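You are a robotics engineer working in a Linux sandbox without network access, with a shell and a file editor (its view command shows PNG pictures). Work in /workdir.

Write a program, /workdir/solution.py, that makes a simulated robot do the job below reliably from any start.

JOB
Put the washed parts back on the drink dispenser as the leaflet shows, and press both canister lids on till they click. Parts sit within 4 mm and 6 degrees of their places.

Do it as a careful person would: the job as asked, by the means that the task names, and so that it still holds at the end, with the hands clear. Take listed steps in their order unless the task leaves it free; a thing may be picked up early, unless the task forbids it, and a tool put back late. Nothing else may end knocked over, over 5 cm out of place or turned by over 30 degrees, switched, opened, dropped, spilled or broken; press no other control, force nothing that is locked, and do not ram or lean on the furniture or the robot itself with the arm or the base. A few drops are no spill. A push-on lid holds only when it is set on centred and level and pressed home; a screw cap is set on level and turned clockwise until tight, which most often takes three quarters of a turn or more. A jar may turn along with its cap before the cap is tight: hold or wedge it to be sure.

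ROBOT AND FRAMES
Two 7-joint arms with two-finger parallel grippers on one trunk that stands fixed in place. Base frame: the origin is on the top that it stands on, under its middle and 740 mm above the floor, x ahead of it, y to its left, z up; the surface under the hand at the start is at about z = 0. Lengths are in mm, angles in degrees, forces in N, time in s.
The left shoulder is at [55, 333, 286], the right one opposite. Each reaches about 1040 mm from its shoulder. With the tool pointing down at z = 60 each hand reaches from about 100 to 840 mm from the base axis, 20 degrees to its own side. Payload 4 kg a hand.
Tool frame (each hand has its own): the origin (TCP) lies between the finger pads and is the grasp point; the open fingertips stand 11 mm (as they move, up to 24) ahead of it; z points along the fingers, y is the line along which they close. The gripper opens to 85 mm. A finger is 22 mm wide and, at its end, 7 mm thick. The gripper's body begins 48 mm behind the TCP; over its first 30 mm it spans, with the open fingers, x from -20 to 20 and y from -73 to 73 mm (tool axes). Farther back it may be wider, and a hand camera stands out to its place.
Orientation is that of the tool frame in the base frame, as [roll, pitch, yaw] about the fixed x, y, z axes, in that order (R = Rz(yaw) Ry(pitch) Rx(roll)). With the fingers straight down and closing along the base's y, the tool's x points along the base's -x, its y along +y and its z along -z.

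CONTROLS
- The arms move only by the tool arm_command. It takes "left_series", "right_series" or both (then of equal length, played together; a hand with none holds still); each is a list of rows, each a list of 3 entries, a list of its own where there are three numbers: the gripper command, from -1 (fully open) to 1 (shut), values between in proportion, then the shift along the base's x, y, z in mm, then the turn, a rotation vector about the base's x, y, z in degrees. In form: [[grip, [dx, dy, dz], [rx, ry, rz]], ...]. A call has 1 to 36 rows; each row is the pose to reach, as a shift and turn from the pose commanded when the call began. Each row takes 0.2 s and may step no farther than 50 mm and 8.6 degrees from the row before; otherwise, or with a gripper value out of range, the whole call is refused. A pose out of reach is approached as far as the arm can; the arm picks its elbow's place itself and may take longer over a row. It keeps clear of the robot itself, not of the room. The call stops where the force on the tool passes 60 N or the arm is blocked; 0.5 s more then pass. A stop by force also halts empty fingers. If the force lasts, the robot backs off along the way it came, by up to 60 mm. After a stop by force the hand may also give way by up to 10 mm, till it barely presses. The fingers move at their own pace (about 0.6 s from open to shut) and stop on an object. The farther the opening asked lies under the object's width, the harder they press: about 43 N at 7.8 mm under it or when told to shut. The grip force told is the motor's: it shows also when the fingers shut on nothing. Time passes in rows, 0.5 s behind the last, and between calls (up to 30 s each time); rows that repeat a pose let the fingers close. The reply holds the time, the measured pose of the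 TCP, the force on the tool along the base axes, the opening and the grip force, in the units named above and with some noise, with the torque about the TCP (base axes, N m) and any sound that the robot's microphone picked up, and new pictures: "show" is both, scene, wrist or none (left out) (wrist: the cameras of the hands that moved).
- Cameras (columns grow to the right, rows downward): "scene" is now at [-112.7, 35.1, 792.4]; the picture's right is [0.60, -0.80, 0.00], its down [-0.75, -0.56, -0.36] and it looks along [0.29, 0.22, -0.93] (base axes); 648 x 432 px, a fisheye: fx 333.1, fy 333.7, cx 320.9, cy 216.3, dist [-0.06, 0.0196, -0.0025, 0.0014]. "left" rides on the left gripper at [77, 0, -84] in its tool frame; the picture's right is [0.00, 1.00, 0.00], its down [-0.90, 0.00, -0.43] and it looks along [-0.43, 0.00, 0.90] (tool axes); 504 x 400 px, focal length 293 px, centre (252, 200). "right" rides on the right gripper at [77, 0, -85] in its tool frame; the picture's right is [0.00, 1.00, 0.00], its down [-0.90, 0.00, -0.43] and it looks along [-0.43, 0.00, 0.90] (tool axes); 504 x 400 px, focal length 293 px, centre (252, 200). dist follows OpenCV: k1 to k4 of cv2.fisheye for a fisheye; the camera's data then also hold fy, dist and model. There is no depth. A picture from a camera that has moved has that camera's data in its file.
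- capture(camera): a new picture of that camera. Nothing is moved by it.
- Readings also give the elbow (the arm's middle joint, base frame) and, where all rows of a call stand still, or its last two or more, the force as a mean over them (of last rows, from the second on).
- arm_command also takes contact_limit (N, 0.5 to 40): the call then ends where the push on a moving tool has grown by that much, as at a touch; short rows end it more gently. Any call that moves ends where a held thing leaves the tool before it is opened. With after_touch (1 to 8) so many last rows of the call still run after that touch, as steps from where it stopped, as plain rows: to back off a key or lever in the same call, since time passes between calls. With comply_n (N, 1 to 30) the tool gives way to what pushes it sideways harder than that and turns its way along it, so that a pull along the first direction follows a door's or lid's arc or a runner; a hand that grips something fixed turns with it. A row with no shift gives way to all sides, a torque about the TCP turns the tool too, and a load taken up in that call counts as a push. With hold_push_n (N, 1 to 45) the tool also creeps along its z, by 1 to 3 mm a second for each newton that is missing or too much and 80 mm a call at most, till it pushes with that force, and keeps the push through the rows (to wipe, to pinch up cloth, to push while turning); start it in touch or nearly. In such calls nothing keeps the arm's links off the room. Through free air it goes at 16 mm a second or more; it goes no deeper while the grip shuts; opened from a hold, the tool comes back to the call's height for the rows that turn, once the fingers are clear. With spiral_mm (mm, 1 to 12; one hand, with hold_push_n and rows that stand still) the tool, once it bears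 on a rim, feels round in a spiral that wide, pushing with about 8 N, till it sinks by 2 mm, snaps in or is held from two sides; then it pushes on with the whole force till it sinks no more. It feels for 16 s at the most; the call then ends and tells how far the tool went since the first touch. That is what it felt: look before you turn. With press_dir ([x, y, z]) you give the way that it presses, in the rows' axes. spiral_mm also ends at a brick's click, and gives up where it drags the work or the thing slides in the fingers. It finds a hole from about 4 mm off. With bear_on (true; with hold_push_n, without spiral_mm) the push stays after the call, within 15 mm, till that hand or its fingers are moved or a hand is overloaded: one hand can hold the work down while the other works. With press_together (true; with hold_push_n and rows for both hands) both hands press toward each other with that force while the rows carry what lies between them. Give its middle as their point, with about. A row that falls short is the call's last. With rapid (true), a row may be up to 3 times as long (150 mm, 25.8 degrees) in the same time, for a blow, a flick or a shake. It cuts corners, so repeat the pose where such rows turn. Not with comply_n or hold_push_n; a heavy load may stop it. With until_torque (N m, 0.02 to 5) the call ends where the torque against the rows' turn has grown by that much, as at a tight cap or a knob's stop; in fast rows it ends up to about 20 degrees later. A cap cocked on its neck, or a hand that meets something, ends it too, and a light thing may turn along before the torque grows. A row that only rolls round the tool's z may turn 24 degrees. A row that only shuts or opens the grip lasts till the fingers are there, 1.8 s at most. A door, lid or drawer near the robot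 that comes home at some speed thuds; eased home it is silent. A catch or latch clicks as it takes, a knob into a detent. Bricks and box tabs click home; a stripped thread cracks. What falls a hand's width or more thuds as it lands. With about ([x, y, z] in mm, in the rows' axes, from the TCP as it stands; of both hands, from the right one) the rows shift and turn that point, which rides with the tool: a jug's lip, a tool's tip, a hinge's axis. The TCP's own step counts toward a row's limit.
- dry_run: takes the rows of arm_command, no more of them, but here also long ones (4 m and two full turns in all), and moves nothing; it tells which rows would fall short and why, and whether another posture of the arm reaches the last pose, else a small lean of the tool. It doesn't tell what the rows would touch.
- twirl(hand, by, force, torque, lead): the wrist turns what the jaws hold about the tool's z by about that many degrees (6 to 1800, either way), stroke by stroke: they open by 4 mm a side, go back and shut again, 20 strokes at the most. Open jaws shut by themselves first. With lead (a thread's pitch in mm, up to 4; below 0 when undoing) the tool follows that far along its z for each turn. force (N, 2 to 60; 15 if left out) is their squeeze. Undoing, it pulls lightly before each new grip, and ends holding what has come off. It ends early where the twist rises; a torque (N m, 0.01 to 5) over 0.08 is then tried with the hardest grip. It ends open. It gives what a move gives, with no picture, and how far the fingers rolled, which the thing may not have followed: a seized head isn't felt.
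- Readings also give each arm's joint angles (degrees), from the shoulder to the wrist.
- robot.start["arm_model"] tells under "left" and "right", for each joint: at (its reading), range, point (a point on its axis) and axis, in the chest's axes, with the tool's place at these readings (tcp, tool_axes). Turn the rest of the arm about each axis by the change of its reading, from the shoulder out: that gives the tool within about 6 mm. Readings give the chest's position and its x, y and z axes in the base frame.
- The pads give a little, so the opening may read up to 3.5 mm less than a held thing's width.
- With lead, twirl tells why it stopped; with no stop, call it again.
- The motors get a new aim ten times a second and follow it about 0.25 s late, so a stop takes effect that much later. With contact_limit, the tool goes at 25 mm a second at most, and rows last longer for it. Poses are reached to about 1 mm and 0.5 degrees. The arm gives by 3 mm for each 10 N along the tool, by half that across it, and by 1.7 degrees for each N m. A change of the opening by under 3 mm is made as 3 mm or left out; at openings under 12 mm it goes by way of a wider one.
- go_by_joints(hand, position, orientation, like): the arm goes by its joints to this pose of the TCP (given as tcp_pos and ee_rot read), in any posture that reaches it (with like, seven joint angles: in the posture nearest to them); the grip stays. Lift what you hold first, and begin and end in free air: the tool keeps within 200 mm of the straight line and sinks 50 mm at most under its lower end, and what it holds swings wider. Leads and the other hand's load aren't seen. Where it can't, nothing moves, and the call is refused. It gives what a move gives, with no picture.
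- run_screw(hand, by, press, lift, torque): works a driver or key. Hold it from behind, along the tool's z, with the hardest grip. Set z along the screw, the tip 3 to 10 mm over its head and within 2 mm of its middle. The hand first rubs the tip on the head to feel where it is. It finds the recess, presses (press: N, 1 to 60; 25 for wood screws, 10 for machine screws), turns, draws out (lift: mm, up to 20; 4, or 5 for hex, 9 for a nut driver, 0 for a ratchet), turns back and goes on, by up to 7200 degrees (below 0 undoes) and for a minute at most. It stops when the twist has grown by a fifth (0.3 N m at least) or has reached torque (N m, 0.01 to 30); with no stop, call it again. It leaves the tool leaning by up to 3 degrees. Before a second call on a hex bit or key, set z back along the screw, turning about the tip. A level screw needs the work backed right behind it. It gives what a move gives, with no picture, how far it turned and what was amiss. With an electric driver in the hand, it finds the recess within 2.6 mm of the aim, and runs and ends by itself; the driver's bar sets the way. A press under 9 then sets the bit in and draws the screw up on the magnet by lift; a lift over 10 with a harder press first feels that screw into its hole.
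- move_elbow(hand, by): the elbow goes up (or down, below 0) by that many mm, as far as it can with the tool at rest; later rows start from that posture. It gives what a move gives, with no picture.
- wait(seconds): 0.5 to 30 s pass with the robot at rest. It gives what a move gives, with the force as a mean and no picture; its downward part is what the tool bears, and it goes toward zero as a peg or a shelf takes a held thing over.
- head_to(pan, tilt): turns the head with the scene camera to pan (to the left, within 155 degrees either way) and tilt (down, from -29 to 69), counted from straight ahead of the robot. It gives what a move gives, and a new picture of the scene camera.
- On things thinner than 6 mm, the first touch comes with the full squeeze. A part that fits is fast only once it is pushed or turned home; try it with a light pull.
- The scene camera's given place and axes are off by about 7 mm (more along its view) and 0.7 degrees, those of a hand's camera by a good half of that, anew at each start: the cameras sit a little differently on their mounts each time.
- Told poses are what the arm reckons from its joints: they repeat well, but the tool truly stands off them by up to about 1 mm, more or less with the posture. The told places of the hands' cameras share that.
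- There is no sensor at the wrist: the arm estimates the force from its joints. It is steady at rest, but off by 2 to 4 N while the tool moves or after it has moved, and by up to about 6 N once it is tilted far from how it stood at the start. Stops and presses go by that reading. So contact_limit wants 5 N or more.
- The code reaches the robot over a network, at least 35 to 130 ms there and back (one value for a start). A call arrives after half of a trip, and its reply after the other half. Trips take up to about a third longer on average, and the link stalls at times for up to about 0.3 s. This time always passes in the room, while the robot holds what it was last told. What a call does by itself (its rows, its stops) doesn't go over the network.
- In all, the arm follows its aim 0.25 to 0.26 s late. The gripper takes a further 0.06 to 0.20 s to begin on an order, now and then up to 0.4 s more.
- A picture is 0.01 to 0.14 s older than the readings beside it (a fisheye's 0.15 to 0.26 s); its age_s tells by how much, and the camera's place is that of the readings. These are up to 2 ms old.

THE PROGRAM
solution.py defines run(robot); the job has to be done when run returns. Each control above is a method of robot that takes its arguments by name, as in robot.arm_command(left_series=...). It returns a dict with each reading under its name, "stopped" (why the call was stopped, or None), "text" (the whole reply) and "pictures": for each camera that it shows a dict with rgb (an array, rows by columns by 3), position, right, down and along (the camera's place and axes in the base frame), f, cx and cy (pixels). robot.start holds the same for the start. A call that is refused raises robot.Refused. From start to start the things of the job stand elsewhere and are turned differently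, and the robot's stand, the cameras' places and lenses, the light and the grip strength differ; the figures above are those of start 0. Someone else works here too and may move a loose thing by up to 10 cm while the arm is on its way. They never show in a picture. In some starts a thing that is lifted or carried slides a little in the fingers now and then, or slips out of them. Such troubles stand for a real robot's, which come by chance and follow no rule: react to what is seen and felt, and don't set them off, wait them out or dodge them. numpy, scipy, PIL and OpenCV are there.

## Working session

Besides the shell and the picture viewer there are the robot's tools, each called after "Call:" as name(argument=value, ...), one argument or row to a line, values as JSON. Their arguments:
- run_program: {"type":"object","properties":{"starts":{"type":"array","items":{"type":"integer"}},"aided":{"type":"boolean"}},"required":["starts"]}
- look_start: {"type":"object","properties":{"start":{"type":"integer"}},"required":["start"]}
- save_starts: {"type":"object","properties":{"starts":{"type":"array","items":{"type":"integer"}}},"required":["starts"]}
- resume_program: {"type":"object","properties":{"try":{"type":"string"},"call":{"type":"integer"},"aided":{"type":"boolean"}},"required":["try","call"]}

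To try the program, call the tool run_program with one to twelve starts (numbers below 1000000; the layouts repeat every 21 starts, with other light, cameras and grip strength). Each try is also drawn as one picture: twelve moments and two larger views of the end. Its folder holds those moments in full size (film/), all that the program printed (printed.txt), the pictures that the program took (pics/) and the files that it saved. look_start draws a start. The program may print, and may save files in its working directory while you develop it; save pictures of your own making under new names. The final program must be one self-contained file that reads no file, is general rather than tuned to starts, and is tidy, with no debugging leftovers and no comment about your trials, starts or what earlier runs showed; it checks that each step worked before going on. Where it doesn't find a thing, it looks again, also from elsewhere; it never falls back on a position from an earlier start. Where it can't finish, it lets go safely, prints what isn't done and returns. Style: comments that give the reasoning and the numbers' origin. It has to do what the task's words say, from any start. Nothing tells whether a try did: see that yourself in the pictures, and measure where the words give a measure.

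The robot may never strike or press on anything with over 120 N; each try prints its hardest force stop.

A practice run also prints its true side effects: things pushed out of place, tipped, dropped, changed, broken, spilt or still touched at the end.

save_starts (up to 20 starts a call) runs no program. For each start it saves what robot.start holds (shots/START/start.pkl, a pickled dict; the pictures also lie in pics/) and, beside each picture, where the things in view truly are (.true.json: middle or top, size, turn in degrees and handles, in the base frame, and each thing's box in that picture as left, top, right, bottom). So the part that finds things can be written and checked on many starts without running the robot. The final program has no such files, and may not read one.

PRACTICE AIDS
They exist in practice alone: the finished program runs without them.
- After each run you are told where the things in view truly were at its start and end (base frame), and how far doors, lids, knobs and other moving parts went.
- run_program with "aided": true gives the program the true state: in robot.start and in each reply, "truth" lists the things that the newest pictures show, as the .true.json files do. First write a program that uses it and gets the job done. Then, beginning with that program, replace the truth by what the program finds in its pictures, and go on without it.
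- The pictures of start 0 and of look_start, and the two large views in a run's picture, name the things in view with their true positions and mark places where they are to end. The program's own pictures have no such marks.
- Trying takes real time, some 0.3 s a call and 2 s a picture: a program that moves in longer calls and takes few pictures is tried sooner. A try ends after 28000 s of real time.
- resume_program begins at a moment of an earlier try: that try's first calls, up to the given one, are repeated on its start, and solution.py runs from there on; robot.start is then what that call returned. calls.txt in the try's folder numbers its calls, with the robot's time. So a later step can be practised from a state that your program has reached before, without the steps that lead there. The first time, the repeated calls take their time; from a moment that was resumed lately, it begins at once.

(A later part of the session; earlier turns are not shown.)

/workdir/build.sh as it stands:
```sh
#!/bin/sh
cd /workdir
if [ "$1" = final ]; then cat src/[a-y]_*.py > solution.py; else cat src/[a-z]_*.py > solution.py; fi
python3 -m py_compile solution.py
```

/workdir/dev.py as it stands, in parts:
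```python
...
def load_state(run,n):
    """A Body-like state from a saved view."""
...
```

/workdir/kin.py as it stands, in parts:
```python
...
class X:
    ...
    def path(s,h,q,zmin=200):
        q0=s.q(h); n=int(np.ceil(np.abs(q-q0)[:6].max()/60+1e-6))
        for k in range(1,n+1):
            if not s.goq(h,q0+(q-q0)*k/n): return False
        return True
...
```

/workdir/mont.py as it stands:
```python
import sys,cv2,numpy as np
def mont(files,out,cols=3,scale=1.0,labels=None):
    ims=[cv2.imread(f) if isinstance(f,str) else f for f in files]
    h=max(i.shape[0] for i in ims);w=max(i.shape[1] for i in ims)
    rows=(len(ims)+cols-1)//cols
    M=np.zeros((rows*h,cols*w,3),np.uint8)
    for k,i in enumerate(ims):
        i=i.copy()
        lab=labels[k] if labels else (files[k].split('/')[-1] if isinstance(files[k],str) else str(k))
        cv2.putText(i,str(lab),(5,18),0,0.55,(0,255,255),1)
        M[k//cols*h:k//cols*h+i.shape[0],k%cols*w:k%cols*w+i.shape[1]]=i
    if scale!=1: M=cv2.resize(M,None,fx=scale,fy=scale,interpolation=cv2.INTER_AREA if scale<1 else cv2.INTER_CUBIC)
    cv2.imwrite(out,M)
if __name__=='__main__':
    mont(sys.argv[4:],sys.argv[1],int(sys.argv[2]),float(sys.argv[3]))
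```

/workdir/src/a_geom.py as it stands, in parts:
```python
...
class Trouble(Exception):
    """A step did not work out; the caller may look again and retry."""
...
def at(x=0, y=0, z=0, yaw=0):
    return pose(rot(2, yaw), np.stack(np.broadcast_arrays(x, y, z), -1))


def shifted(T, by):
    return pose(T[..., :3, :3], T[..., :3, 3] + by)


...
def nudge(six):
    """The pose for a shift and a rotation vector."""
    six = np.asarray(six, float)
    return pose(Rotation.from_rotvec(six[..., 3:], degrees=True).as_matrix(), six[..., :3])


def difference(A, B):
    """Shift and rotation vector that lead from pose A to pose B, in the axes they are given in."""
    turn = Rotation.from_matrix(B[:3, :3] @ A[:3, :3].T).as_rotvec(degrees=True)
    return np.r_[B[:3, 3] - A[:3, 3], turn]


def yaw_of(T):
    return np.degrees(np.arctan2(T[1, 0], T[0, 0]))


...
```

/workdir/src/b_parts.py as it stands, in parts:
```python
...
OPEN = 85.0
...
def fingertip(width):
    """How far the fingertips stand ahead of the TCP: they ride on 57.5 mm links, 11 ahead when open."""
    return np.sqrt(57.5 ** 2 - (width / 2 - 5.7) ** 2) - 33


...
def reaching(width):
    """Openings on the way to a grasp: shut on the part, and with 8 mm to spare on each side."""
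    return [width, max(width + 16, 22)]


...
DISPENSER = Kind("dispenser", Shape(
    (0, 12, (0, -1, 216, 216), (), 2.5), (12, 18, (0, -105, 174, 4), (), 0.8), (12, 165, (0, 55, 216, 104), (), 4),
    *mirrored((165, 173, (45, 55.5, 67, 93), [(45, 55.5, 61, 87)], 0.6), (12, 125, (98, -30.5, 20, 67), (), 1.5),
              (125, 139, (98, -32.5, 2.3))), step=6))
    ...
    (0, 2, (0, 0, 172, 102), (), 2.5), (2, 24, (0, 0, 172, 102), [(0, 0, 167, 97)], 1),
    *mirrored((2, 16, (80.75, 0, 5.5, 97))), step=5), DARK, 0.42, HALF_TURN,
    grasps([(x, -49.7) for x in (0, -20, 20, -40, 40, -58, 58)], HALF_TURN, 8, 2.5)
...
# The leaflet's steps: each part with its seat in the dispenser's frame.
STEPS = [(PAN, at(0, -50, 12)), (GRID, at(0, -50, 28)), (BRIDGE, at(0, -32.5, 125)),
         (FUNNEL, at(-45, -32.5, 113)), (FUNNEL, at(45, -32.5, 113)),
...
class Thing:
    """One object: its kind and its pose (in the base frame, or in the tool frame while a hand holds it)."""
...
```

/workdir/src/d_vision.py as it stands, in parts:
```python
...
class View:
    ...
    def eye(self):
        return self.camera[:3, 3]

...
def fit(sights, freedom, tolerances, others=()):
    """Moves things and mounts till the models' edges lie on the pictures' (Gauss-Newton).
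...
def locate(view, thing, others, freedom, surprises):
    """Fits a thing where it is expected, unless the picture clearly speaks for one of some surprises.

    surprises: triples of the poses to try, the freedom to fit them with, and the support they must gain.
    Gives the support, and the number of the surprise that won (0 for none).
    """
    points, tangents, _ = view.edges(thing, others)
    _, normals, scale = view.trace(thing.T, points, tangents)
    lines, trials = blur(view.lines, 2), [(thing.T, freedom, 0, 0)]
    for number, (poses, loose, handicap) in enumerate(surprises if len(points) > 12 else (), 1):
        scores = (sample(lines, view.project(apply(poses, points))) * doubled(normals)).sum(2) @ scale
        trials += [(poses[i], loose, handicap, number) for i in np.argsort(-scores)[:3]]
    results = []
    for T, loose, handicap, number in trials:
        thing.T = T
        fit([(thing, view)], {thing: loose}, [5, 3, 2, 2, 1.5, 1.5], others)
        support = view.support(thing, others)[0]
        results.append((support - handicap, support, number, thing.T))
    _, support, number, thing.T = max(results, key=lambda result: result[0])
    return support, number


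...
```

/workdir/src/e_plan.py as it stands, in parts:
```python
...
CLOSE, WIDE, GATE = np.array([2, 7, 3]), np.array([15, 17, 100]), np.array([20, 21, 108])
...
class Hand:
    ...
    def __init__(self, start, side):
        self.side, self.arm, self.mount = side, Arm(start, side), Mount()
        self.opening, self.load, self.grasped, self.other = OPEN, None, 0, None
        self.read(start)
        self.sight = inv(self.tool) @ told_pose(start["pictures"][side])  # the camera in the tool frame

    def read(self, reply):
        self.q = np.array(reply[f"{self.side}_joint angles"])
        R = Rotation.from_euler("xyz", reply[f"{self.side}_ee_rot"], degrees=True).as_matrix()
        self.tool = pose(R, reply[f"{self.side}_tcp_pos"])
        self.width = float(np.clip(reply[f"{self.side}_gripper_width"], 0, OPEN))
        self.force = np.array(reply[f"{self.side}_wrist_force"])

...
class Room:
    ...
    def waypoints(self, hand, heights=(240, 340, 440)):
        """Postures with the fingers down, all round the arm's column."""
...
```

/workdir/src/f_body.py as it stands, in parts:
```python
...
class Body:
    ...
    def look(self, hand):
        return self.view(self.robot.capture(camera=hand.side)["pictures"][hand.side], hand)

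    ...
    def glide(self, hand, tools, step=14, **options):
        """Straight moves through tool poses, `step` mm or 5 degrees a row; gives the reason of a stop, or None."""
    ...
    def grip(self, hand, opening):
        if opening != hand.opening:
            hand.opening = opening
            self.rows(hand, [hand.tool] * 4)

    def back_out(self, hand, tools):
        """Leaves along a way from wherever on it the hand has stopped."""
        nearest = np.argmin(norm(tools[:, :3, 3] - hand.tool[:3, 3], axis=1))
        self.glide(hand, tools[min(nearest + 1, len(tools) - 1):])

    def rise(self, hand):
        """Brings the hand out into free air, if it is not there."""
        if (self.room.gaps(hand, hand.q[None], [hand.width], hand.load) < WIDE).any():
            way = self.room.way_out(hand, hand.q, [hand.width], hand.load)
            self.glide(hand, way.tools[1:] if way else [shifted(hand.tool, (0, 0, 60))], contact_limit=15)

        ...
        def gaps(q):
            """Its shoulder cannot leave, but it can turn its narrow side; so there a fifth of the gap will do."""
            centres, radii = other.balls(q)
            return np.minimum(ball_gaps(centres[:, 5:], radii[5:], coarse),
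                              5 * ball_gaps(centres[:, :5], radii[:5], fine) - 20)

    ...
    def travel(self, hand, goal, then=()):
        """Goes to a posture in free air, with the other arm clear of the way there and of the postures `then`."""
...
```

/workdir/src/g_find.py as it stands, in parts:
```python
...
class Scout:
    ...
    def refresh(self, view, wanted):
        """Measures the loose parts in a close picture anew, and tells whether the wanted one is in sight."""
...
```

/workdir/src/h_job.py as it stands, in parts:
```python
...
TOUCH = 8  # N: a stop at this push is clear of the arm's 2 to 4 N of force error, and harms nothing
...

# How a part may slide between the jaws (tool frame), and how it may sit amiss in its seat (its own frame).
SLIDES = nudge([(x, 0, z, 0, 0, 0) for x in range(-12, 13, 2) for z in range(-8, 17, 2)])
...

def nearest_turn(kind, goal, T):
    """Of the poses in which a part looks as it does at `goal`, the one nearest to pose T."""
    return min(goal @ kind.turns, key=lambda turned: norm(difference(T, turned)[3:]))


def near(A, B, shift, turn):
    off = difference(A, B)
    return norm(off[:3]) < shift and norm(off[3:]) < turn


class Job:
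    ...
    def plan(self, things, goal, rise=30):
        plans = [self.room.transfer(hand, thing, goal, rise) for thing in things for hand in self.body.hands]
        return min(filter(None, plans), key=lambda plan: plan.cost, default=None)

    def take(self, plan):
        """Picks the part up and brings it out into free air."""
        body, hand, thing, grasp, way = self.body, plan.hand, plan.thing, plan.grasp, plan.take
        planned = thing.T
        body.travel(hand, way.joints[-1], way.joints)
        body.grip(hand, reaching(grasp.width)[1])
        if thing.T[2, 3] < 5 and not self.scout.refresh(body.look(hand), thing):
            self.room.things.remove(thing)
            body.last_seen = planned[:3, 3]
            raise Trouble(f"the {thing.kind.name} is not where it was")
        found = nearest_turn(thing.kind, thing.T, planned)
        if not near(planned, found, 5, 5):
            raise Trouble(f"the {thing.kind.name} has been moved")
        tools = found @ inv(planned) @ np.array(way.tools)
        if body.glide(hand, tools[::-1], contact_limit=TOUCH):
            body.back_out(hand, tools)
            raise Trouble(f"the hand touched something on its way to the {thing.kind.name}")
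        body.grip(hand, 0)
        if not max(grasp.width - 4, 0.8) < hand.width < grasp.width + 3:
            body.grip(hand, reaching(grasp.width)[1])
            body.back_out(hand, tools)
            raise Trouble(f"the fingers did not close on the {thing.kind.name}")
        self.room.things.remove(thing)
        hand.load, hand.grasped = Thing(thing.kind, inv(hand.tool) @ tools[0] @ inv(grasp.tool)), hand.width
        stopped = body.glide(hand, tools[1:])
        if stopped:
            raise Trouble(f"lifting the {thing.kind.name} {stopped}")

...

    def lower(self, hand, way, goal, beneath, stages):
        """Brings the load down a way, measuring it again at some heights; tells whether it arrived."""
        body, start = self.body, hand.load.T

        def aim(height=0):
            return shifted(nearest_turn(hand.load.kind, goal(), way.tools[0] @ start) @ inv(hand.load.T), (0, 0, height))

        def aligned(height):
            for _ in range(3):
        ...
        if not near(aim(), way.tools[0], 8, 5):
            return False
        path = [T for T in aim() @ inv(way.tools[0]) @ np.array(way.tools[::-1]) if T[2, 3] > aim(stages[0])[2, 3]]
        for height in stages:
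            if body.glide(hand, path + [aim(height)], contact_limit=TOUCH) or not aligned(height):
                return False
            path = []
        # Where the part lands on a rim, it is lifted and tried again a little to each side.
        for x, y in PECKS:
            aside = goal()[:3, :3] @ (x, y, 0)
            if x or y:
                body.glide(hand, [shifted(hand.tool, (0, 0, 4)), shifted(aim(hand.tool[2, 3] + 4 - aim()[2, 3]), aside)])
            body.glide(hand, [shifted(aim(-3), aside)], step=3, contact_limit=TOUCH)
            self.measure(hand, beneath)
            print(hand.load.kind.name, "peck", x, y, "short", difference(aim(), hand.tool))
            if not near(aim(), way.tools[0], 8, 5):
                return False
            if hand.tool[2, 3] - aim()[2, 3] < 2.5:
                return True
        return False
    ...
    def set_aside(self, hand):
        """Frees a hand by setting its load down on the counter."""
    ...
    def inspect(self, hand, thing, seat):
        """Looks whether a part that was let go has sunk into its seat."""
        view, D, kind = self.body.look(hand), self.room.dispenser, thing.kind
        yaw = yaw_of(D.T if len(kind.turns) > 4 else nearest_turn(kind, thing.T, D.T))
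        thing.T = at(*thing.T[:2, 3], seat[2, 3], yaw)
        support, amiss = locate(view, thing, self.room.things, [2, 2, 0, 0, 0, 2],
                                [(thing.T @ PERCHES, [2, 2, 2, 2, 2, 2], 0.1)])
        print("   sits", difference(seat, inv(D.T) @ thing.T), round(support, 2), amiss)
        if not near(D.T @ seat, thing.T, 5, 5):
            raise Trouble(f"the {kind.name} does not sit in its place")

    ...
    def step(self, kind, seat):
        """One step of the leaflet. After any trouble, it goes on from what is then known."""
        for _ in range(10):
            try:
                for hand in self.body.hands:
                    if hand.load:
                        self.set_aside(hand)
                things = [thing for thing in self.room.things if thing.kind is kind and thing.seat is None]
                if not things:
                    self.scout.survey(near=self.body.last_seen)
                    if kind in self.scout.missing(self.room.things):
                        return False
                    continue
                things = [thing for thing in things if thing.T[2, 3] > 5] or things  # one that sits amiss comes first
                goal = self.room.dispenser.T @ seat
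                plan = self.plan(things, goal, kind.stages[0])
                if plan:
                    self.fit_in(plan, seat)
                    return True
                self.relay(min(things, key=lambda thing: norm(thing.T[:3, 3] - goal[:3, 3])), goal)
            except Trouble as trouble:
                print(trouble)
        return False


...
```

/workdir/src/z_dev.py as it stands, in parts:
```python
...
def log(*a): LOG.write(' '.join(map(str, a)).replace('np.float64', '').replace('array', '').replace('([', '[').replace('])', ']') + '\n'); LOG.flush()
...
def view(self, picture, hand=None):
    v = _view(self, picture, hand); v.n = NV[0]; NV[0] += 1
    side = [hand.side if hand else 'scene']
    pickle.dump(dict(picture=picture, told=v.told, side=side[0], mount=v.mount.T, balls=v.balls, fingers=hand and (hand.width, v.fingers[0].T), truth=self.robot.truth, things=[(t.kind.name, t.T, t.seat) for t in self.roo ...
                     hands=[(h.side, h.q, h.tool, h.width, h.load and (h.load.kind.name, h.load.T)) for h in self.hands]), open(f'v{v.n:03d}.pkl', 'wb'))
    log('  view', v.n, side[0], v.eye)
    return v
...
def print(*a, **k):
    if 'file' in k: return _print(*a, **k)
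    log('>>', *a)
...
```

```bash
cd /workdir; sed -i 's/(GRID, at(0, -50, 28))/(GRID, at(0, -50, 27.5))/; s/\*mirrored((2, 16, (80.75/*mirrored((2, 15.5, (80.75/' src/b_parts.py
python3 - <<'E'
def sub(f,a,b,n=1):
    s=open(f).read(); assert s.count(a)>=1,(f,a); open(f,'w').write(s.replace(a,b) if n==0 else s.replace(a,b,n))
f='src/h_job.py'
s=open(f).read()
i=s.index('# How a part may slide'); j=s.index('def nearest_turn')
s=s[:i]+'''# How a part may slide and pivot between the jaws (tool frame), and how it may sit amiss (its own frame).
PIVOTS = nudge([(x, 0, z, 0, turn, 0) for x in range(-8, 9, 2) for z in range(-6, 15, 2) for turn in range(-30, 31, 3)])
PERCHES = nudge([(x, y, z, a, b, 0) for x in range(-6, 7, 3) for y in range(-6, 7, 3) for z in range(3, 19, 3)
                 for a in range(-12, 13, 4) for b in range(-12, 13, 4)])
# Where to try a part that lands on a rim; the tightest seats have 1 mm of play to each side.
PECKS = [(0, 0), (0, 0), (1.5, 0), (-1.5, 0), (0, 1.5), (0, -1.5), (1.5, 1.5), (-1.5, -1.5), (1.5, -1.5), (-1.5, 1.5)]


'''+s[j:]
i=s.index('    def take(self'); j=s.index('    def lower(self')
s=s[:i]+'''    def approach(self, hand, thing, way):
        """Goes down to a grasp, looking on the way whether the part still lies there; gives the way as it went."""
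        body, kind, planned, tools = self.body, thing.kind, thing.T, np.array(way.tools)
        if thing.T[2, 3] < 5 and not self.scout.refresh(body.look(hand), thing):
            self.room.things.remove(thing)
            body.last_seen = planned[:3, 3]
            raise Trouble(f"the {kind.name} is not where it was")
        thing.T = nearest_turn(kind, thing.T, planned)
        if not near(planned, thing.T, 5, 5):
            raise Trouble(f"the {kind.name} has been moved")
        tools = thing.T @ inv(planned) @ tools
        for part in (tools[:1:-1], tools[1::-1]):
            if body.glide(hand, part, contact_limit=TOUCH):
                body.back_out(hand, tools)
                raise Trouble(f"the hand touched something on its way to the {kind.name}")
            view, trial = body.look(hand), Thing(kind, thing.T)
            others = [other for other in self.room.things if other is not thing]
            fit([(trial, view)], {trial: [1, 1, 0, 0, 0, 1]}, [5, 3, 2, 2, 1.5, 1.5], others)
            print("   below", view.support(trial, others), difference(thing.T, trial.T))
            if view.support(trial, others)[0] < 0.6 * kind.least:
                body.back_out(hand, tools)
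                raise Trouble(f"the {kind.name} was moved at the last moment")
            tools[:] = trial.T @ inv(thing.T) @ tools
            thing.T = trial.T
        return tools

    def take(self, plan):
        """Picks the part up and brings it out into free air."""
        body, hand, thing, grasp, way = self.body, plan.hand, plan.thing, plan.grasp, plan.take
        body.travel(hand, way.joints[-1], way.joints)
        body.grip(hand, reaching(grasp.width)[1])
        tools = self.approach(hand, thing, way)
        body.grip(hand, 0)
        if not max(grasp.width - 4, 0.8) < hand.width < grasp.width + 3:
            body.grip(hand, reaching(grasp.width)[1])
            body.back_out(hand, tools)
            raise Trouble(f"the fingers did not close on the {thing.kind.name}")
        self.room.things.remove(thing)
        # The jaws centre the part and turn it square to them; what else the hand is off by stays.
        off = difference(np.eye(4), inv(hand.tool) @ tools[0]) * [1, 0, 1, 0, 1, 0]
        hand.load, hand.grasp, hand.grasped = Thing(thing.kind, nudge(off) @ inv(grasp.tool)), grasp, hand.width
        stopped = body.glide(hand, tools[1:])
        if stopped:
            raise Trouble(f"lifting the {thing.kind.name} {stopped}")

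    def measure(self, hand, beneath=()):
        """One picture shows the held part and what it goes on, so that errors of the camera cancel."""
        view, load, tool = self.body.look(hand), hand.load, hand.tool
        part = Thing(load.kind, tool @ load.T)
        things = self.room.things + [part]
        closing = load.T[1, :3] ** 2  # the jaws fix all but sliding between them and pivoting about their line
        held, slid, pivoted = ([*(shift - (shift - 0.5) * closing), *(pivot * closing + 0.05)]
                               for shift, pivot in ((0.5, 0), (1, 0), (2, 2)))
        contact = at(z=fingertip(hand.width) - 5)
        sunk = shifted(part.T, np.arange(2, 13)[:, None] * [0, 0, -1])
        turned = tool @ contact @ PIVOTS @ inv(hand.grasp.tool @ contact)
        support, _ = locate(view, part, things, held, [(sunk, slid, 0.03), (turned, pivoted, 0.1)])
        load.T = inv(tool) @ part.T
        fit([(thing, view) for thing in beneath], {thing: [1, 1, 0, 0, 0, 0.3] for thing in beneath},
            [5, 3, 2, 2, 1.5, 1.5], things)
        return support

'''+s[j:]
s=s.replace('''        for x, y in PECKS:
            aside = goal()[:3, :3] @ (x, y, 0)
            if x or y:
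''','''        for count, (x, y) in enumerate(PECKS):
            aside = goal()[:3, :3] @ (x, y, 0)
            if count:
''')
s=s.replace('''        if not near(D.T @ seat, thing.T, 5, 5):''','''        if not near(D.T @ seat, thing.T, 6, 5) or amiss:''')
s=s.replace('''            except Trouble as trouble:
                print(trouble)
''','''            except Trouble as trouble:
                print(trouble)
''')
s=s.replace('''                for hand in self.body.hands:
                    if hand.load:
                        self.set_aside(hand)
''','''                for hand in self.body.hands:
                    self.body.rise(hand)
                    if hand.load:
                        self.set_aside(hand)
''')
open(f,'w').write(s)
sub('src/e_plan.py','self.opening, self.load, self.grasped, self.other = OPEN, None, 0, None','self.opening, self.load, self.grasp, self.grasped, self.other = OPEN, None, None, 0, None')
sub('src/d_vision.py','''    _, support, number, thing.T = max(results''','''    print("   trials", [(r[2], round(r[1], 2)) for r in results])
    _, support, number, thing.T = max(results''')
sub('src/z_dev.py',"hands=[(h.side, h.q,","grasp=hand and hand.grasp and tuple(hand.grasp), hands=[(h.side, h.q,")
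E
./build.sh
```

```text
(no output)
```

Call:
run_program(
  starts=[1,4,15,19],
  aided=true,
)

```text
start 1: the program crashed; ended at 173 s after 30 calls; force stops 0; side effects: none; picture: runs/018_start1/film.png
truly, at the start (base frame, mm): drip pan middle [913.0, 9.0, 12.0], turned 90.0 degrees; cup grid middle [725.0, -54.0, 11.0], turned 80.0 degrees; bowl bridge middle [605.0, -88.0, 13.0], turned 92.0 degrees; mixing funnel middle [162.0, 181.0, 23.0], turned 87.0 degrees; steam hood middle [112.0, -173.0, 10.0], turned 179.0 degrees; cocoa canister middle [280.0, -78.0, 45.0], turned -4.0 degrees; powder rotor middle [127.0, -71.0, 37.0], turned -85.0 degrees; mixing funnel middle [364.0, 126.0, 23.0], turned 106.0 degrees; steam hood middle [219.0, -318.0, 10.0], turned 150.0 degrees; malt canister middle [187.0, 37.0, 45.0], turned -179.0 degrees; powder rotor middle [-108.0, -225.0, 37.0], turned -166.0 degrees; canister lid middle [658.0, -339.0, 10.0], turned -91.0 degrees; canister lid middle [804.0, -216.0, 10.0], turned 36.0 degrees; drink dispenser middle [450.0, -80.0, 87.0], turned 0.0 degrees
truly, at the end (base frame, mm): drip pan middle [913.0, 9.0, 12.0], turned 90.0 degrees; cup grid middle [725.0, -54.0, 11.0], turned 80.0 degrees; bowl bridge middle [605.0, -88.0, 13.0], turned 92.0 degrees; mixing funnel middle [162.0, 181.0, 23.0], turned 87.0 degrees; steam hood middle [112.0, -173.0, 10.0], turned 179.0 degrees; cocoa canister middle [280.0, -78.0, 45.0], turned -4.0 degrees; powder rotor middle [127.0, -71.0, 37.0], turned -85.0 degrees; mixing funnel middle [364.0, 126.0, 23.0], turned 106.0 degrees; steam hood middle [219.0, -318.0, 10.0], turned 150.0 degrees; malt canister middle [187.0, 37.0, 45.0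], turned -179.0 degrees; powder rotor middle [-108.0, -225.0, 37.0], turned -166.0 degrees; drink dispenser middle [450.0, -80.0, 87.0], turned 0.0 degrees; leaflet middle [763.0, 263.0, 133.0], turned -10.0 degrees
Traceback (most recent call last):
  File "solution.py", line 1540, in run
    _run(Spy(robot))
    ~~~~^^^^^^^^^^^^
  File "solution.py", line 1478, in run
    job.scout.find_all()
    ~~~~~~~~~~~~~~~~~~^^
  File "solution.py", line 1529, in g
    t0 = time.time(); r = f(self, *a, **k); after(self, r, time.time() - t0, *a); return r
                          ~^^^^^^^^^^^^^^^
  File "solution.py", line 1209, in find_all
    self.views = self.survey(self.views)
                 ~~~~~~~~~~~^^^^^^^^^^^^
  File "solution.py", line 1180, in survey
    self.body.travel(hand, q)
    ~~~~~~~~~~~~~~~~^^^^^^^^^
  File "solution.py", line 1017, in travel
    self.make_way(hand, np.concatenate([sweep(a, b, 90) for a, b in zip([hand.q, *path], path)]
    ~~~~~~~~~~~~~^^^^^^^^^^^^^^^^^^^^^^^^^^^^^^^^^^^^^^^^^^^^^^^^^^^^^^^^^^^^^^^^^^^^^^^^^^^^^^
  File "solution.py", line 1009, in make_way
    raise Trouble(f"the {other.side} arm finds no place aside")
<run_path>.Trouble: the left arm finds no place aside

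start 4: the program ran to its end; ended at 572 s after 134 calls; force stops 0; side effects: none; picture: runs/018_start4/film.png
truly, at the start (base frame, mm): drip pan middle [250.0, 208.0, 12.0], turned 5.0 degrees; cup grid middle [298.0, 337.0, 11.0], turned -4.0 degrees; bowl bridge middle [259.0, 442.0, 13.0], turned -4.0 degrees; mixing funnel middle [317.0, 1074.0, 23.0], turned 105.0 degrees; steam hood middle [509.0, 914.0, 10.0], turned 147.0 degrees; cocoa canister middle [63.0, 835.0, 45.0], turned -156.0 degrees; powder rotor middle [234.0, 811.0, 37.0], turned -20.0 degrees; mixing funnel middle [267.0, 983.0, 23.0], turned -132.0 degrees; steam hood middle [485.0, 706.0, 10.0], turned 41.0 degrees; malt canister middle [37.0, 620.0, 45.0], turned 30.0 degrees; powder rotor middle [124.0, 1123.0, 37.0], turned 156.0 degrees; canister lid middle [234.0, 89.0, 10.0], turned -93.0 degrees; canister lid middle [183.0, -26.0, 10.0], turned -80.0 degrees; tiffin lid middle [315.0, -48.0, 10.0], turned -90.0 degrees; leaflet middle [516.0, 374.0, 133.0], turned -91.0 degrees; medium tiffin tin middle [213.0, -145.0, 24.0], turned -90.0 degrees
truly, at the end (base frame, mm): drip pan middle [246.0, 245.0, 15.0], turned 12.0 degrees; cup grid middle [298.0, 337.0, 11.0], turned -4.0 degrees; bowl bridge middle [259.0, 442.0, 13.0], turned -4.0 degrees; mixing funnel middle [317.0, 1074.0, 23.0], turned 105.0 degrees; steam hood middle [509.0, 914.0, 10.0], turned 147.0 degrees; cocoa canister middle [63.0, 835.0, 45.0], turned -156.0 degrees; powder rotor middle [234.0, 811.0, 37.0], turned -20.0 degrees; mixing funnel middle [267.0, 983.0, 23.0], turned -132.0 degrees; steam hood middle [485.0, 706.0, 10.0], turned 41.0 degrees; malt canister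 middle [37.0, 620.0, 45.0], turned 30.0 degrees; powder rotor middle [124.0, 1123.0, 37.0], turned 156.0 degrees; canister lid middle [234.0, 89.0, 10.0], turned -93.0 degrees; canister lid middle [183.0, -26.0, 10.0], turned -80.0 degrees; drink dispenser middle [270.0, 600.0, 87.0], turned -90.0 degrees; tiffin lid middle [315.0, -48.0, 10.0], turned -90.0 degrees

start 15: the program ran to its end; ended at 564 s after 254 calls; force stops 0; side effects: none; picture: runs/018_start15/film.png
truly, at the start (base frame, mm): drip pan middle [447.0, 86.0, 12.0], turned -92.0 degrees; cup grid middle [293.0, 178.0, 11.0], turned 0.0 degrees; bowl bridge middle [342.0, 285.0, 13.0], turned 4.0 degrees; mixing funnel middle [172.0, 624.0, 23.0], turned -4.0 degrees; steam hood middle [140.0, 480.0, 10.0], turned -133.0 degrees; cocoa canister middle [511.0, 714.0, 45.0], turned -87.0 degrees; powder rotor middle [111.0, 809.0, 37.0], turned -144.0 degrees; mixing funnel middle [457.0, 974.0, 23.0], turned 19.0 degrees; steam hood middle [285.0, 984.0, 10.0], turned -9.0 degrees; malt canister middle [317.0, 736.0, 45.0], turned -128.0 degrees; powder rotor middle [407.0, 613.0, 37.0], turned 138.0 degrees; canister lid middle [163.0, 97.0, 10.0], turned 7.0 degrees; canister lid middle [425.0, -88.0, 10.0], turned -100.0 degrees; leaflet middle [641.0, 67.0, 133.0], turned -97.0 degrees; drink dispenser middle [320.0, 450.0, 87.0], turned -90.0 degrees
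truly, at the end (base frame, mm): drip pan middle [270.0, 451.0, 24.0], turned -89.0 degrees; cup grid middle [271.0, 452.0, 38.0], turned -90.0 degrees; bowl bridge middle [287.0, 451.0, 138.0], turned -90.0 degrees; mixing funnel middle [288.0, 496.0, 136.0], turned -78.0 degrees; steam hood middle [138.0, 479.0, 10.0], turned -136.0 degrees; cocoa canister middle [511.0, 714.0, 45.0], turned -87.0 degrees; mixing funnel middle [288.0, 406.0, 136.0], turned 65.0 degrees; steam hood middle [288.0, 497.0, 161.0], turned -173.0 degrees; malt canister middle [317.0, 736.0, 45.0], turned -128.0 degrees; canister lid middle [163.0, 97.0, 10.0], turned 7.0 degrees; drink dispenser middle [320.0, 450.0, 87.0], turned -90.0 degrees

start 19: the program crashed; ended at 43 s after 5 calls; force stops 0; side effects: none; picture: runs/018_start19/film.png
truly, at the start (base frame, mm): drip pan middle [188.0, 184.0, 12.0], turned 15.0 degrees; cup grid middle [262.0, 339.0, 11.0], turned 1.0 degrees; bowl bridge middle [112.0, 511.0, 13.0], turned 88.0 degrees; mixing funnel middle [527.0, 695.0, 23.0], turned 78.0 degrees; steam hood middle [241.0, 935.0, 10.0], turned -79.0 degrees; cocoa canister middle [533.0, 842.0, 45.0], turned 121.0 degrees; powder rotor middle [316.0, 1010.0, 37.0], turned 79.0 degrees; steam hood middle [106.0, 953.0, 10.0], turned -128.0 degrees; malt canister middle [278.0, 828.0, 45.0], turned 87.0 degrees; powder rotor middle [216.0, 738.0, 37.0], turned -92.0 degrees; canister lid middle [468.0, 271.0, 10.0], turned -102.0 degrees; canister lid middle [237.0, 2.0, 10.0], turned 124.0 degrees; tiffin lid middle [365.0, -98.0, 10.0], turned -90.0 degrees; leaflet middle [686.0, 244.0, 133.0], turned -91.0 degrees
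truly, at the end (base frame, mm): drip pan middle [188.0, 184.0, 12.0], turned 15.0 degrees; cup grid middle [262.0, 339.0, 11.0], turned 1.0 degrees; bowl bridge middle [112.0, 511.0, 13.0], turned 88.0 degrees; mixing funnel middle [527.0, 695.0, 23.0], turned 78.0 degrees; steam hood middle [241.0, 935.0, 10.0], turned -79.0 degrees; cocoa canister middle [533.0, 842.0, 45.0], turned 121.0 degrees; powder rotor middle [316.0, 1010.0, 37.0], turned 79.0 degrees; mixing funnel middle [441.0, 960.0, 23.0], turned 29.0 degrees; steam hood middle [106.0, 953.0, 10.0], turned -128.0 degrees; malt canister middle [278.0, 828.0, 45.0], turned 87.0 degrees; powder rotor middle [216.0, 738.0, 37.0], turned -92.0 degrees; canister lid middle [468.0, 271.0, 10.0], turned -102.0 degrees; canister lid middle [237.0, 2.0, 10.0], turned 124.0 degrees; drink dispenser middle [320.0, 550.0, 87.0], turned -90.0 degrees; leaflet middle [686.0, 244.0, 133.0], turned -91.0 degrees
Traceback (most recent call last):
  File "solution.py", line 1540, in run
    _run(Spy(robot))
    ~~~~^^^^^^^^^^^^
  File "solution.py", line 1478, in run
    job.scout.find_all()
    ~~~~~~~~~~~~~~~~~~^^
  File "solution.py", line 1529, in g
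    t0 = time.time(); r = f(self, *a, **k); after(self, r, time.time() - t0, *a); return r
                          ~^^^^^^^^^^^^^^^
  File "solution.py", line 1209, in find_all
    self.views = self.survey(self.views)
                 ~~~~~~~~~~~^^^^^^^^^^^^
  File "solution.py", line 1180, in survey
    self.body.travel(hand, q)
    ~~~~~~~~~~~~~~~~^^^^^^^^^
  File "solution.py", line 1017, in travel
    self.make_way(hand, np.concatenate([sweep(a, b, 90) for a, b in zip([hand.q, *path], path)]
    ~~~~~~~~~~~~~^^^^^^^^^^^^^^^^^^^^^^^^^^^^^^^^^^^^^^^^^^^^^^^^^^^^^^^^^^^^^^^^^^^^^^^^^^^^^^
  File "solution.py", line 1009, in make_way
    raise Trouble(f"the {other.side} arm finds no place aside")
<run_path>.Trouble: the right arm finds no place aside
```

```bash
cd /workdir; cat > lg.sh <<'E'
#!/bin/bash
# lg.sh RUN [pattern] : compact log
grep -v "^sightings" runs/$1/log.txt | sed -e 's/  */ /g' -e 's/\[ /[/g' -e 's/like=\[[^]]*\]//' -e 's/orientation=\[[^]]*\]//' -e 's/position=\[[^]]*\]//' -e 's/np.float[0-9]*//g' -e 's/arm_command //' -e 's/go_by_joints hand=/J /' -e 's/_series=/ /' -e 's/contact_limit/cl/' -e 's/ t=[0-9.None]*//' | grep -E "${2:-.}"
E
chmod +x lg.sh; ./lg.sh 018_start1 | sed 's/ F \[.*//' | tail -12 | cut -c1-170; echo; ./lg.sh 018_start19 | sed 's/ F \[.*//'| tail -12 | cut -c1-170; echo;  ./lg.sh 018_start4 "^(>>|PLAN|measure|refresh)" | cut -c1-170 | head -60
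```

```text
 #22 178s capture camera=left 
 view 11 left [148.2 -119.2 399.4]
 #23 191s J left    -> [377.7 -84.5 352.2] q [52. 30. -1. 58. 0. 92. -36.] w 85.3
 #24 195s J left    -> [545.5 144.1 389.5] q [20. 30. -2. 52. 1. 99. 71.] w 85.3
 #25 195s capture camera=left 
 view 12 left [546.6 68.1 473.9]
 #26 208s J left    -> [545.2 143.5 340. ] q [19. 29. -3. 61. 1. 90. 70.] w 85.3
 #27 210s J right    -> [564.9 -203.6 356.5] q [16. 29. 4. 58. -2. 92. -143.] w 85.3
 #28 212s J right    -> [401.4 62.6 374. ] q [50. 30. 2. 55. -1. 96. -143.] w 85.3
 #29 213s J right    -> [114. 187.1 389.8] q [84. 30. 0. 51. -0. 99. -144.] w 85.3
 #30 214s capture camera=right 
 view 13 right [152.4 117. 482.8]

 view 0 left [-15.2 678.5 487.6]
 view 1 right [381. 41.3 462.7]
 view 2 scene [-106.9 42.4 799.6]
 #1 34s J left    -> [296.3 793.4 314.9] q [-64. 29. -2. 66. 1. 85. -145.] w 85.3
 #2 35s capture camera=left 
 view 3 left [231.4 761.1 392.5]
 #3 54s J left    -> [545.4 515.5 314.2] q [-20. 29. 1. 66. -1. 85. -144.] w 85.3
 #4 55s capture camera=left 
 view 4 left [475.6 535.2 391.8]
 #5 68s right 5 rows to -1.00 [0. 0. 60.] [0. 0. 0.] cl=15 -> [458.4 40.3 437.4] q [42. 38. -2. 29. 1. 114. 137.] w 85.3

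PLAN 0.5s ('left', 'drip pan', 42, [-5.4, -49.7, 34.7], [0.41, 0.0, -0.91], [10.8, 36.6, 0. , 130.3, -10.5, 36.8, -5.8], [-74.8, 39.9, 0. , 112.6, -7.9, 51. , -8.9])
refresh 0.2s True drip pan [249.7 207.8 -0. ] [0.67, 0.7] ([-0.3, -0.2, -0. , -0.4], 0)
>> below ((0.4974050019792655), (0.6335877862595419)) [0.3 -0.2 -0. 0. -0. -0.1]
>> below ((0.3798662460359873), (0.5856777493606138)) [0. 0. -0. -0. -0. -0.]
>> the drip pan slipped out
>> Not done: drip pan, cup grid, bowl bridge, mixing funnel, mixing funnel, steam hood, steam hood, cocoa canister, malt canister, powder rotor, powder rotor, canister li
```

```bash
cd /workdir; ./lg.sh 018_start15 "^(>>|PLAN|measure|refresh)" | grep -v trials | sed "s/('dispenser.*//" | cut -c1-130 | tail -45
```

```text
refresh 0.1s True steam hood [140.2 478.7 -0. ] [0.64, 1.0] ([0.2, -1.3, -0. , -2. ], 0)
>> below ((0.5823620080192098), (1.0)) [-0.3 0.6 -0. 0. -0. 0. ]
>> below ((0.58537557501979), (1.0)) [-0.2 0. -0. 0. 0. -0. ]
>> the fingers did not close on the steam hood
PLAN 0.7s ('right', 'steam hood', 35, [3.8, 0. , 32.1], [-0.41, 0.0, -0.91], [80.5, 71. , 0. , 39. , -13. , 48.7, 31.3], [80.2, 60
refresh 0.1s True steam hood [137.7 477.5 -0. ] [0.64, 1.0] ([-0.3, -1.5, -0. , 1. ], 0)
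>> below ((0.5700046582301691), (1.0)) [0. 0.5 -0. 0. -0. -0. ]
>> below ((0.5574771151791494), (1.0)) [-0.1 0. -0. 0. 0. 0. ]
>> the fingers did not close on the steam hood
PLAN 0.7s ('right', 'steam hood', 35, [3.8, 0. , 32.1], [-0.41, 0.0, -0.91], [80.6, 70.7, 0. , 39.7, -13. , 48.2, 31.2], [80.2, 60
refresh 0.1s True steam hood [137.9 477.7 -0. ] [0.64, 1.0] ([-0.1, -1.3, -0. , 1. ], 0)
>> below ((0.568867990993371), (1.0)) [-0.2 0.4 -0. 0. 0. 0. ]
>> below ((0.5830649203669374), (1.0)) [0. 0.5 -0. -0. -0. 0. ]
>> the fingers did not close on the steam hood
PLAN 0.7s ('right', 'steam hood', 35, [3.8, 0. , 32.1], [-0.41, 0.0, -0.91], [80.6, 70.8, 0. , 39.4, -13. , 48.4, 31.2], [80.2, 60
refresh 0.1s True steam hood [138. 477.5 -0. ] [0.61, 1.0] ([-0. , -1.5, -0. , 1. ], 0)
>> below ((0.5815682671024337), (1.0)) [-0.2 0.9 -0. 0. -0. -0. ]
>> below ((0.5583443198449324), (1.0)) [-0. -0.3 -0. 0. -0. 0. ]
>> the fingers did not close on the steam hood
PLAN 0.7s ('right', 'steam hood', 35, [3.8, 0. , 32.1], [-0.41, 0.0, -0.91], [80.6, 70.7, 0. , 39.7, -13. , 48.3, 31.2], [80.2, 60
refresh 0.1s True steam hood [137.7 477.8 -0. ] [0.62, 1.0] ([-0.3, -1.2, -0. , 1. ], 0)
>> below ((0.5890017243133037), (1.0)) [-0. 0.4 -0. 0. -0. 0. ]
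>> below ((0.5828396608065558), (1.0)) [0.1 -0.1 -0. 0. 0. 0. ]
>> the fingers did not close on the steam hood
PLAN 0.7s ('right', 'steam hood', 35, [3.8, 0. , 32.1], [-0.41, 0.0, -0.91], [80.6, 70.7, 0. , 39.7, -13. , 48.2, 31.2], [80.2, 60
refresh 0.1s True steam hood [137.9 477.7 -0. ] [0.63, 1.0] ([-0.1, -1.3, -0. , 1. ], 0)
>> below ((0.5823328958929542), (1.0)) [-0.1 0.6 -0. 0. -0. 0. ]
>> below ((0.5684657844306803), (1.0)) [-0. -0.1 -0. 0. 0. 0. ]
>> the fingers did not close on the steam hood
PLAN 0.7s ('right', 'steam hood', 35, [3.8, 0. , 32.1], [-0.41, 0.0, -0.91], [80.6, 70.7, 0. , 39.7, -13. , 48.3, 31.2], [80.2, 60
refresh 0.1s True steam hood [137.9 477.7 -0. ] [0.62, 1.0] ([-0.1, -1.3, -0. , 1. ], 0)
>> below ((0.5761085363212789), (1.0)) [-0.1 0.4 -0. 0. 0. 0. ]
>> below ((0.5705320043440464), (1.0)) [-0.1 0.3 -0. 0. 0. -0. ]
>> the fingers did not close on the steam hood
PLAN 0.7s ('right', 'steam hood', 35, [3.8, 0. , 32.1], [-0.41, 0.0, -0.91], [80.6, 70.8, 0. , 39.6, -13. , 48.3, 31.2], [80.2, 60
refresh 0.1s True steam hood [137.7 477.8 -0. ] [0.62, 1.0] ([-0.3, -1.2, -0. , 1. ], 0)
>> below ((0.5717115228396485), (1.0)) [0.1 0.5 -0. 0. 0. 0. ]
>> below ((0.5809601517904517), (1.0)) [-0. 0. -0. 0. 0. 0.]
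>> the fingers did not close on the steam hood
PLAN 0.7s ('right', 'steam hood', 35, [3.8, 0. , 32.1], [-0.41, 0.0, -0.91], [80.6, 70.8, 0. , 39.6, -13. , 48.3, 31.2], [80.2, 60
refresh 0.1s True steam hood [137.8 477.6 -0. ] [0.62, 1.0] ([-0.2, -1.4, -0. , 1. ], 0)
>> below ((0.5685754533031061), (1.0)) [0.1 0.6 -0. 0. -0. 0. ]
>> below ((0.5742519034109568), (1.0)) [-0.1 -0. -0. 0. -0. 0. ]
>> the fingers did not close on the steam hood
>> Not done: steam hood, cocoa canister, malt canister, powder rotor, powder rotor, canister lid, canister lid
```

```bash
cd /workdir; ./lg.sh 018_start15 | tail -16 | cut -c1-220; echo; ./lg.sh 018_start4 | grep -A14 "^PLAN" | cut -c1-240 | head -24; ./lg.sh 018_start4 | grep -B3 -A3 "slipped" | cut -c1-300
```

```text
 #247 512s capture camera=right 
 view 87 right [129.4 504.6 251.9]
refresh 0.1s True steam hood [137.8 477.6 -0. ] [0.62, 1.0] ([-0.2, -1.4, -0. , 1. ], 0)
 #248 514s right 9 rows to -0.65 [0.4 -0.1 -90.8] [-0. 0.2 0.2] cl=8 -> [139.5 474.5 54.7] q [79. 70. -4. 38. -9. 51. 29.] w 70.0 F [0. 0.8 -1.2] 
 #249 514s capture camera=right 
 view 88 right [131. 505.4 159.6]
>> below ((0.5685754533031061), (1.0)) [0.1 0.6 -0. 0. -0. 0. ]
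 #250 515s right 2 rows to -0.65 [-0.7 -0. -22.6] [0.2 -0.2 -0.3] cl=8 -> [138.5 474.4 50.9] q [79. 70. -4. 38. -9. 50. 29.] w 70.0 F [0. 0.8 -1.1] 
 #251 515s capture camera=right 
 view 89 right [130. 505.3 155.8]
>> below ((0.5742519034109568), (1.0)) [-0.1 -0. -0. 0. -0. 0. ]
 #252 516s right 4 rows to 1.00 [0. 0. 0.] [0. 0. 0.] -> [139.1 475.1 51.2] q [79. 70. -4. 38. -9. 50. 29.] w 0.0 F [0.3 0.4 -0.9] 
 #253 517s right 4 rows to -0.65 [0. 0. 0.] [0. 0. 0.] -> [139.1 475.1 51.1] q [79. 70. -4. 38. -9. 50. 29.] w 70.5 F [0.3 0.5 -1.1] 
 #254 518s right 8 rows to -0.65 [-0.4 -0.6 95. ] [0.1 -0.3 -0.3] -> [138.4 474. 146.2] q [80. 64. -3. 33. -8. 61. 26.] w 70.5 F [2.1 0.9 0.9] 
>> the fingers did not close on the steam hood
>> Not done: steam hood, cocoa canister, malt canister, powder rotor, powder rotor, canister lid, canister lid

PLAN 0.5s ('left', 'drip pan', 42, [-5.4, -49.7, 34.7], [0.41, 0.0, -0.91], [10.8, 36.6, 0. , 130.3, -10.5, 36.8, -5.8], [-74.8, 39.9, 0. , 112.6, -7.9, 51. , -8.9])
 #49 405s J left    -> [429.7 487.3 247.4] q [-28. 24. -2. 88. -3. 79. 30.] w 85.3 F [0. 0.6 0.2] 
 #50 407s J left    -> [250. 257.2 149. ] q [10. 18. -2. 125. -7. 60. -11.] w 85.3 F [-0.1 0. 1.1] 
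 #51 408s left 4 rows to 0.48 [0. 0. 0.] [0. 0. 0.] -> [250.3 257.5 149. ] q [10. 19. -2. 125. -7. 60. -12.] w 22.3 F [0.5 0.2 0.4] 
 #52 408s capture camera=left 
 view 24 left [353.2 261.6 192.6]
refresh 0.2s True drip pan [249.7 207.8 -0. ] [0.67, 0.7] ([-0.3, -0.2, -0. , -0.4], 0)
 #53 411s left 9 rows to 0.48 [0.8 0.2 -90.3] [-0.1 -0.1 -0. ] cl=8 -> [251.1 257.7 58.6] q [10. 33. -1. 130. -9. 42. -8.] w 22.3 F [-0.4 -0.1 0.4] 
 #54 412s capture camera=left 
 view 25 left [354. 261.8 102.2]
>> below ((0.4974050019792655), (0.6335877862595419)) [0.3 -0.2 -0. 0. -0. -0.1]
 #55 413s left 2 rows to 0.48 [0.3 -0.2 -23.9] [-0.1 -0.1 -0.1] cl=8 -> [251.3 257.7 34.8] q [10. 36. -1. 130. -10. 36. -7.] w 22.3 F [-0.6 0.9 0.6] 
 #56 413s capture camera=left 
 view 26 left [353.9 262.1 78.9]
>> below ((0.3798662460359873), (0.5856777493606138)) [0. 0. -0. -0. -0. -0.]
>> below ((0.3798662460359873), (0.5856777493606138)) [0. 0. -0. -0. -0. -0.]
 #57 415s left 4 rows to 1.00 [0. 0. 0.] [0. 0. 0.] -> [251.2 257.8 34.6] q [10. 36. -1. 130. -10. 36. -7.] w 2.9 F [-0.1 0.8 0.5] 
 #58 417s left 10 rows to 1.00 [0.3 -0.3 114.1] [0.2 0.3 -0.1] -> [251.6 257.7 149.5] q [11. 19. -0. 124. -7. 60. -11.] w 0.0 F [-1. -0.6 -1.4] stopped in row 10 (left hand): the held thing left the tool; the commanded pose is now the measured one
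>> the drip pan slipped out
 #59 419s J right    -> [295. 133.3 314.8] q [63. 29. -1. 66. 0. 85. -144.] w 85.3 F [0.9 0.9 -0.1] 
 #60 419s capture camera=right 
 view 27 right [303.6 57.5 401.4]
```

View /workdir/runs/018_start4/film.png

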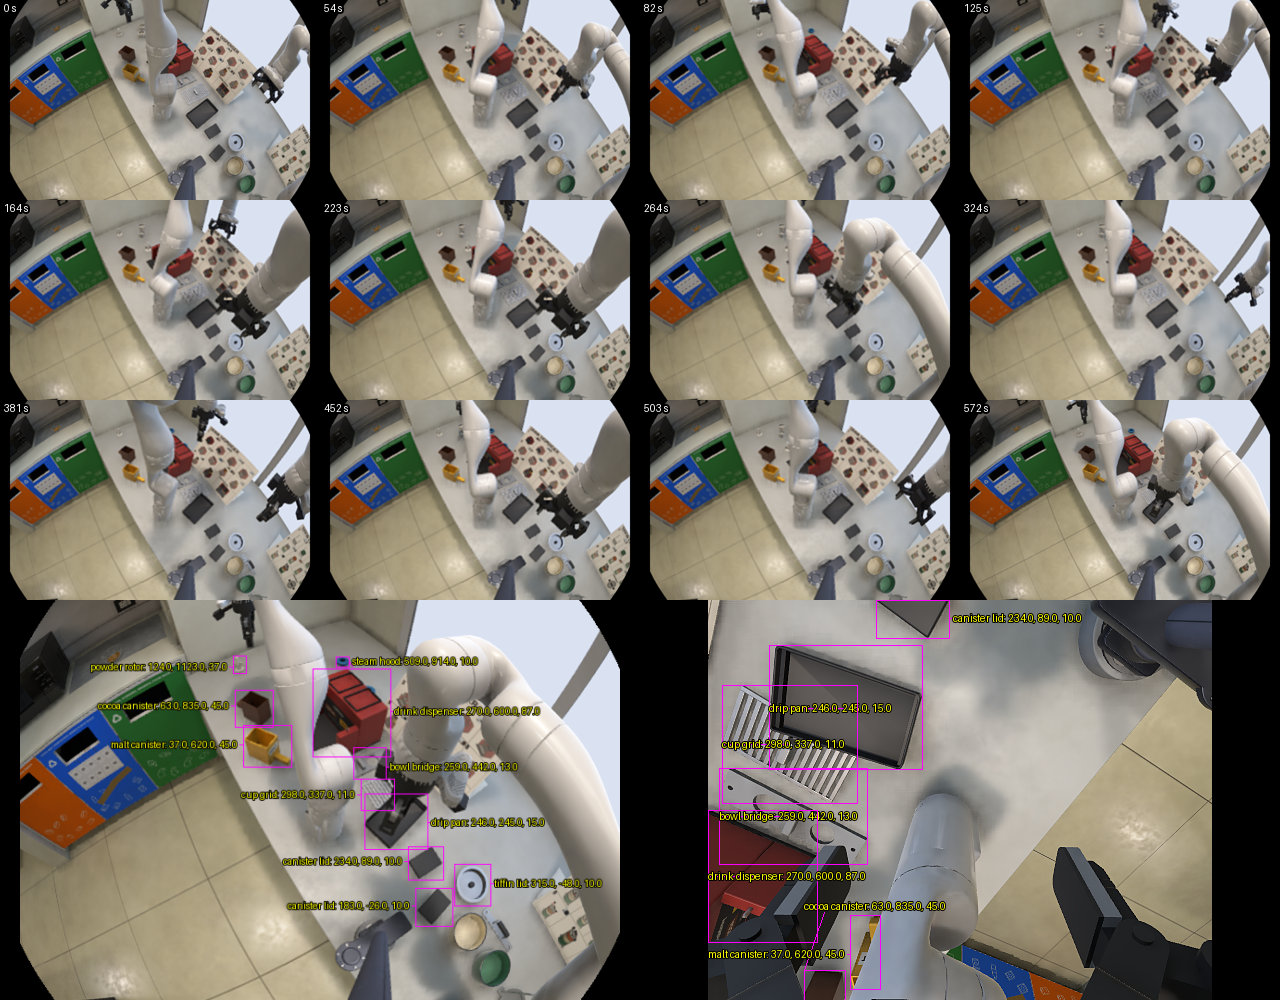

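```bash
cd /workdir; cat > /tmp/t17.py <<'E'
__import__('sys').path.insert(0,'/workdir')
from dev import *
for run,n in (('018_start19',4),('018_start1',13),('018_start15',89)):
    b=load_state(run,n); room=b.room
    if not room.things[0].kind is DISPENSER: print('??')
    if n<20: room.floor=175
    print(run,'D',room.dispenser.T[:3,3],yaw_of(room.dispenser.T))
    for h in b.hands:
        print(' ',h.side,h.q,h.tool[:3,3],'gaps',room.gaps(h,h.q[None],[h.width]),room.gaps(h,h.q[None],[h.width],whole=True))
        spots=room.waypoints(h); spots=spots[spots[:,0]*np.sign(h.arm.shoulder[1])<50]
        ok=(room.gaps(h,spots,[h.width],None,whole=True)>=GATE).all(1); print('   spots',len(spots),ok.sum())
E
python3 /tmp/t17.py; tail -5 runs/018_start15/calls.txt | cut -c1-300
```

```text
018_start19 D [433.6 549.1   0. ] 88.92438372567763
  left [ -20.5   29.4    1.1   65.9   -0.6   84.7 -143.5] [545.4 515.5 314.2] gaps [[ 40.   40.  127.7]] [[ 40.   40.  127.7]]
   spots 99 36
  right [ 42.1  33.8  -1.7  46.9   1.   99.3 136.6] [457.9  40.5 377.2] gaps [[-297.5   40.   191. ]] [[-297.5   40.   191. ]]
   spots 99 0
018_start1 D [320.6 449.6  -0. ] -90.015855628696
  left [-63.5  29.2  -0.6  66.1   0.3  84.4 143.5] [295.9 793.2 314.9] gaps [[ 40.   40.  128.1]] [[ 40.   40.  128.1]]
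   spots 99 64
  right [ 33.   44.  -11.1 107.8 -40.   15.9  85.2] [396.7  82.4  34.4] gaps [[   6.8   40.  -166.2]] [[   6.8   40.  -166.2]]
   spots 99 54
018_start15 D [319.5 449.6  -0. ] -89.93413911861876
  left [-124.6   31.6    2.6   76.    -1.4   72.6   -7.7] [-245.6  750.7  240. ] gaps [[ 40.  40. 220.]] [[ 40.   20.7 220. ]]
   spots 99 10
  right [79.4 69.8 -3.8 38.5 -8.6 50.4 29.4] [138.5 474.4  50.9] gaps [[17.1 27.2 31.7]] [[17.1 20.7 31.7]]
   spots 99 69
250 557.6 s arm_command
251 557.7 s capture
252 559.9 s arm_command
253 561.7 s arm_command
254 563.9 s arm_command
```

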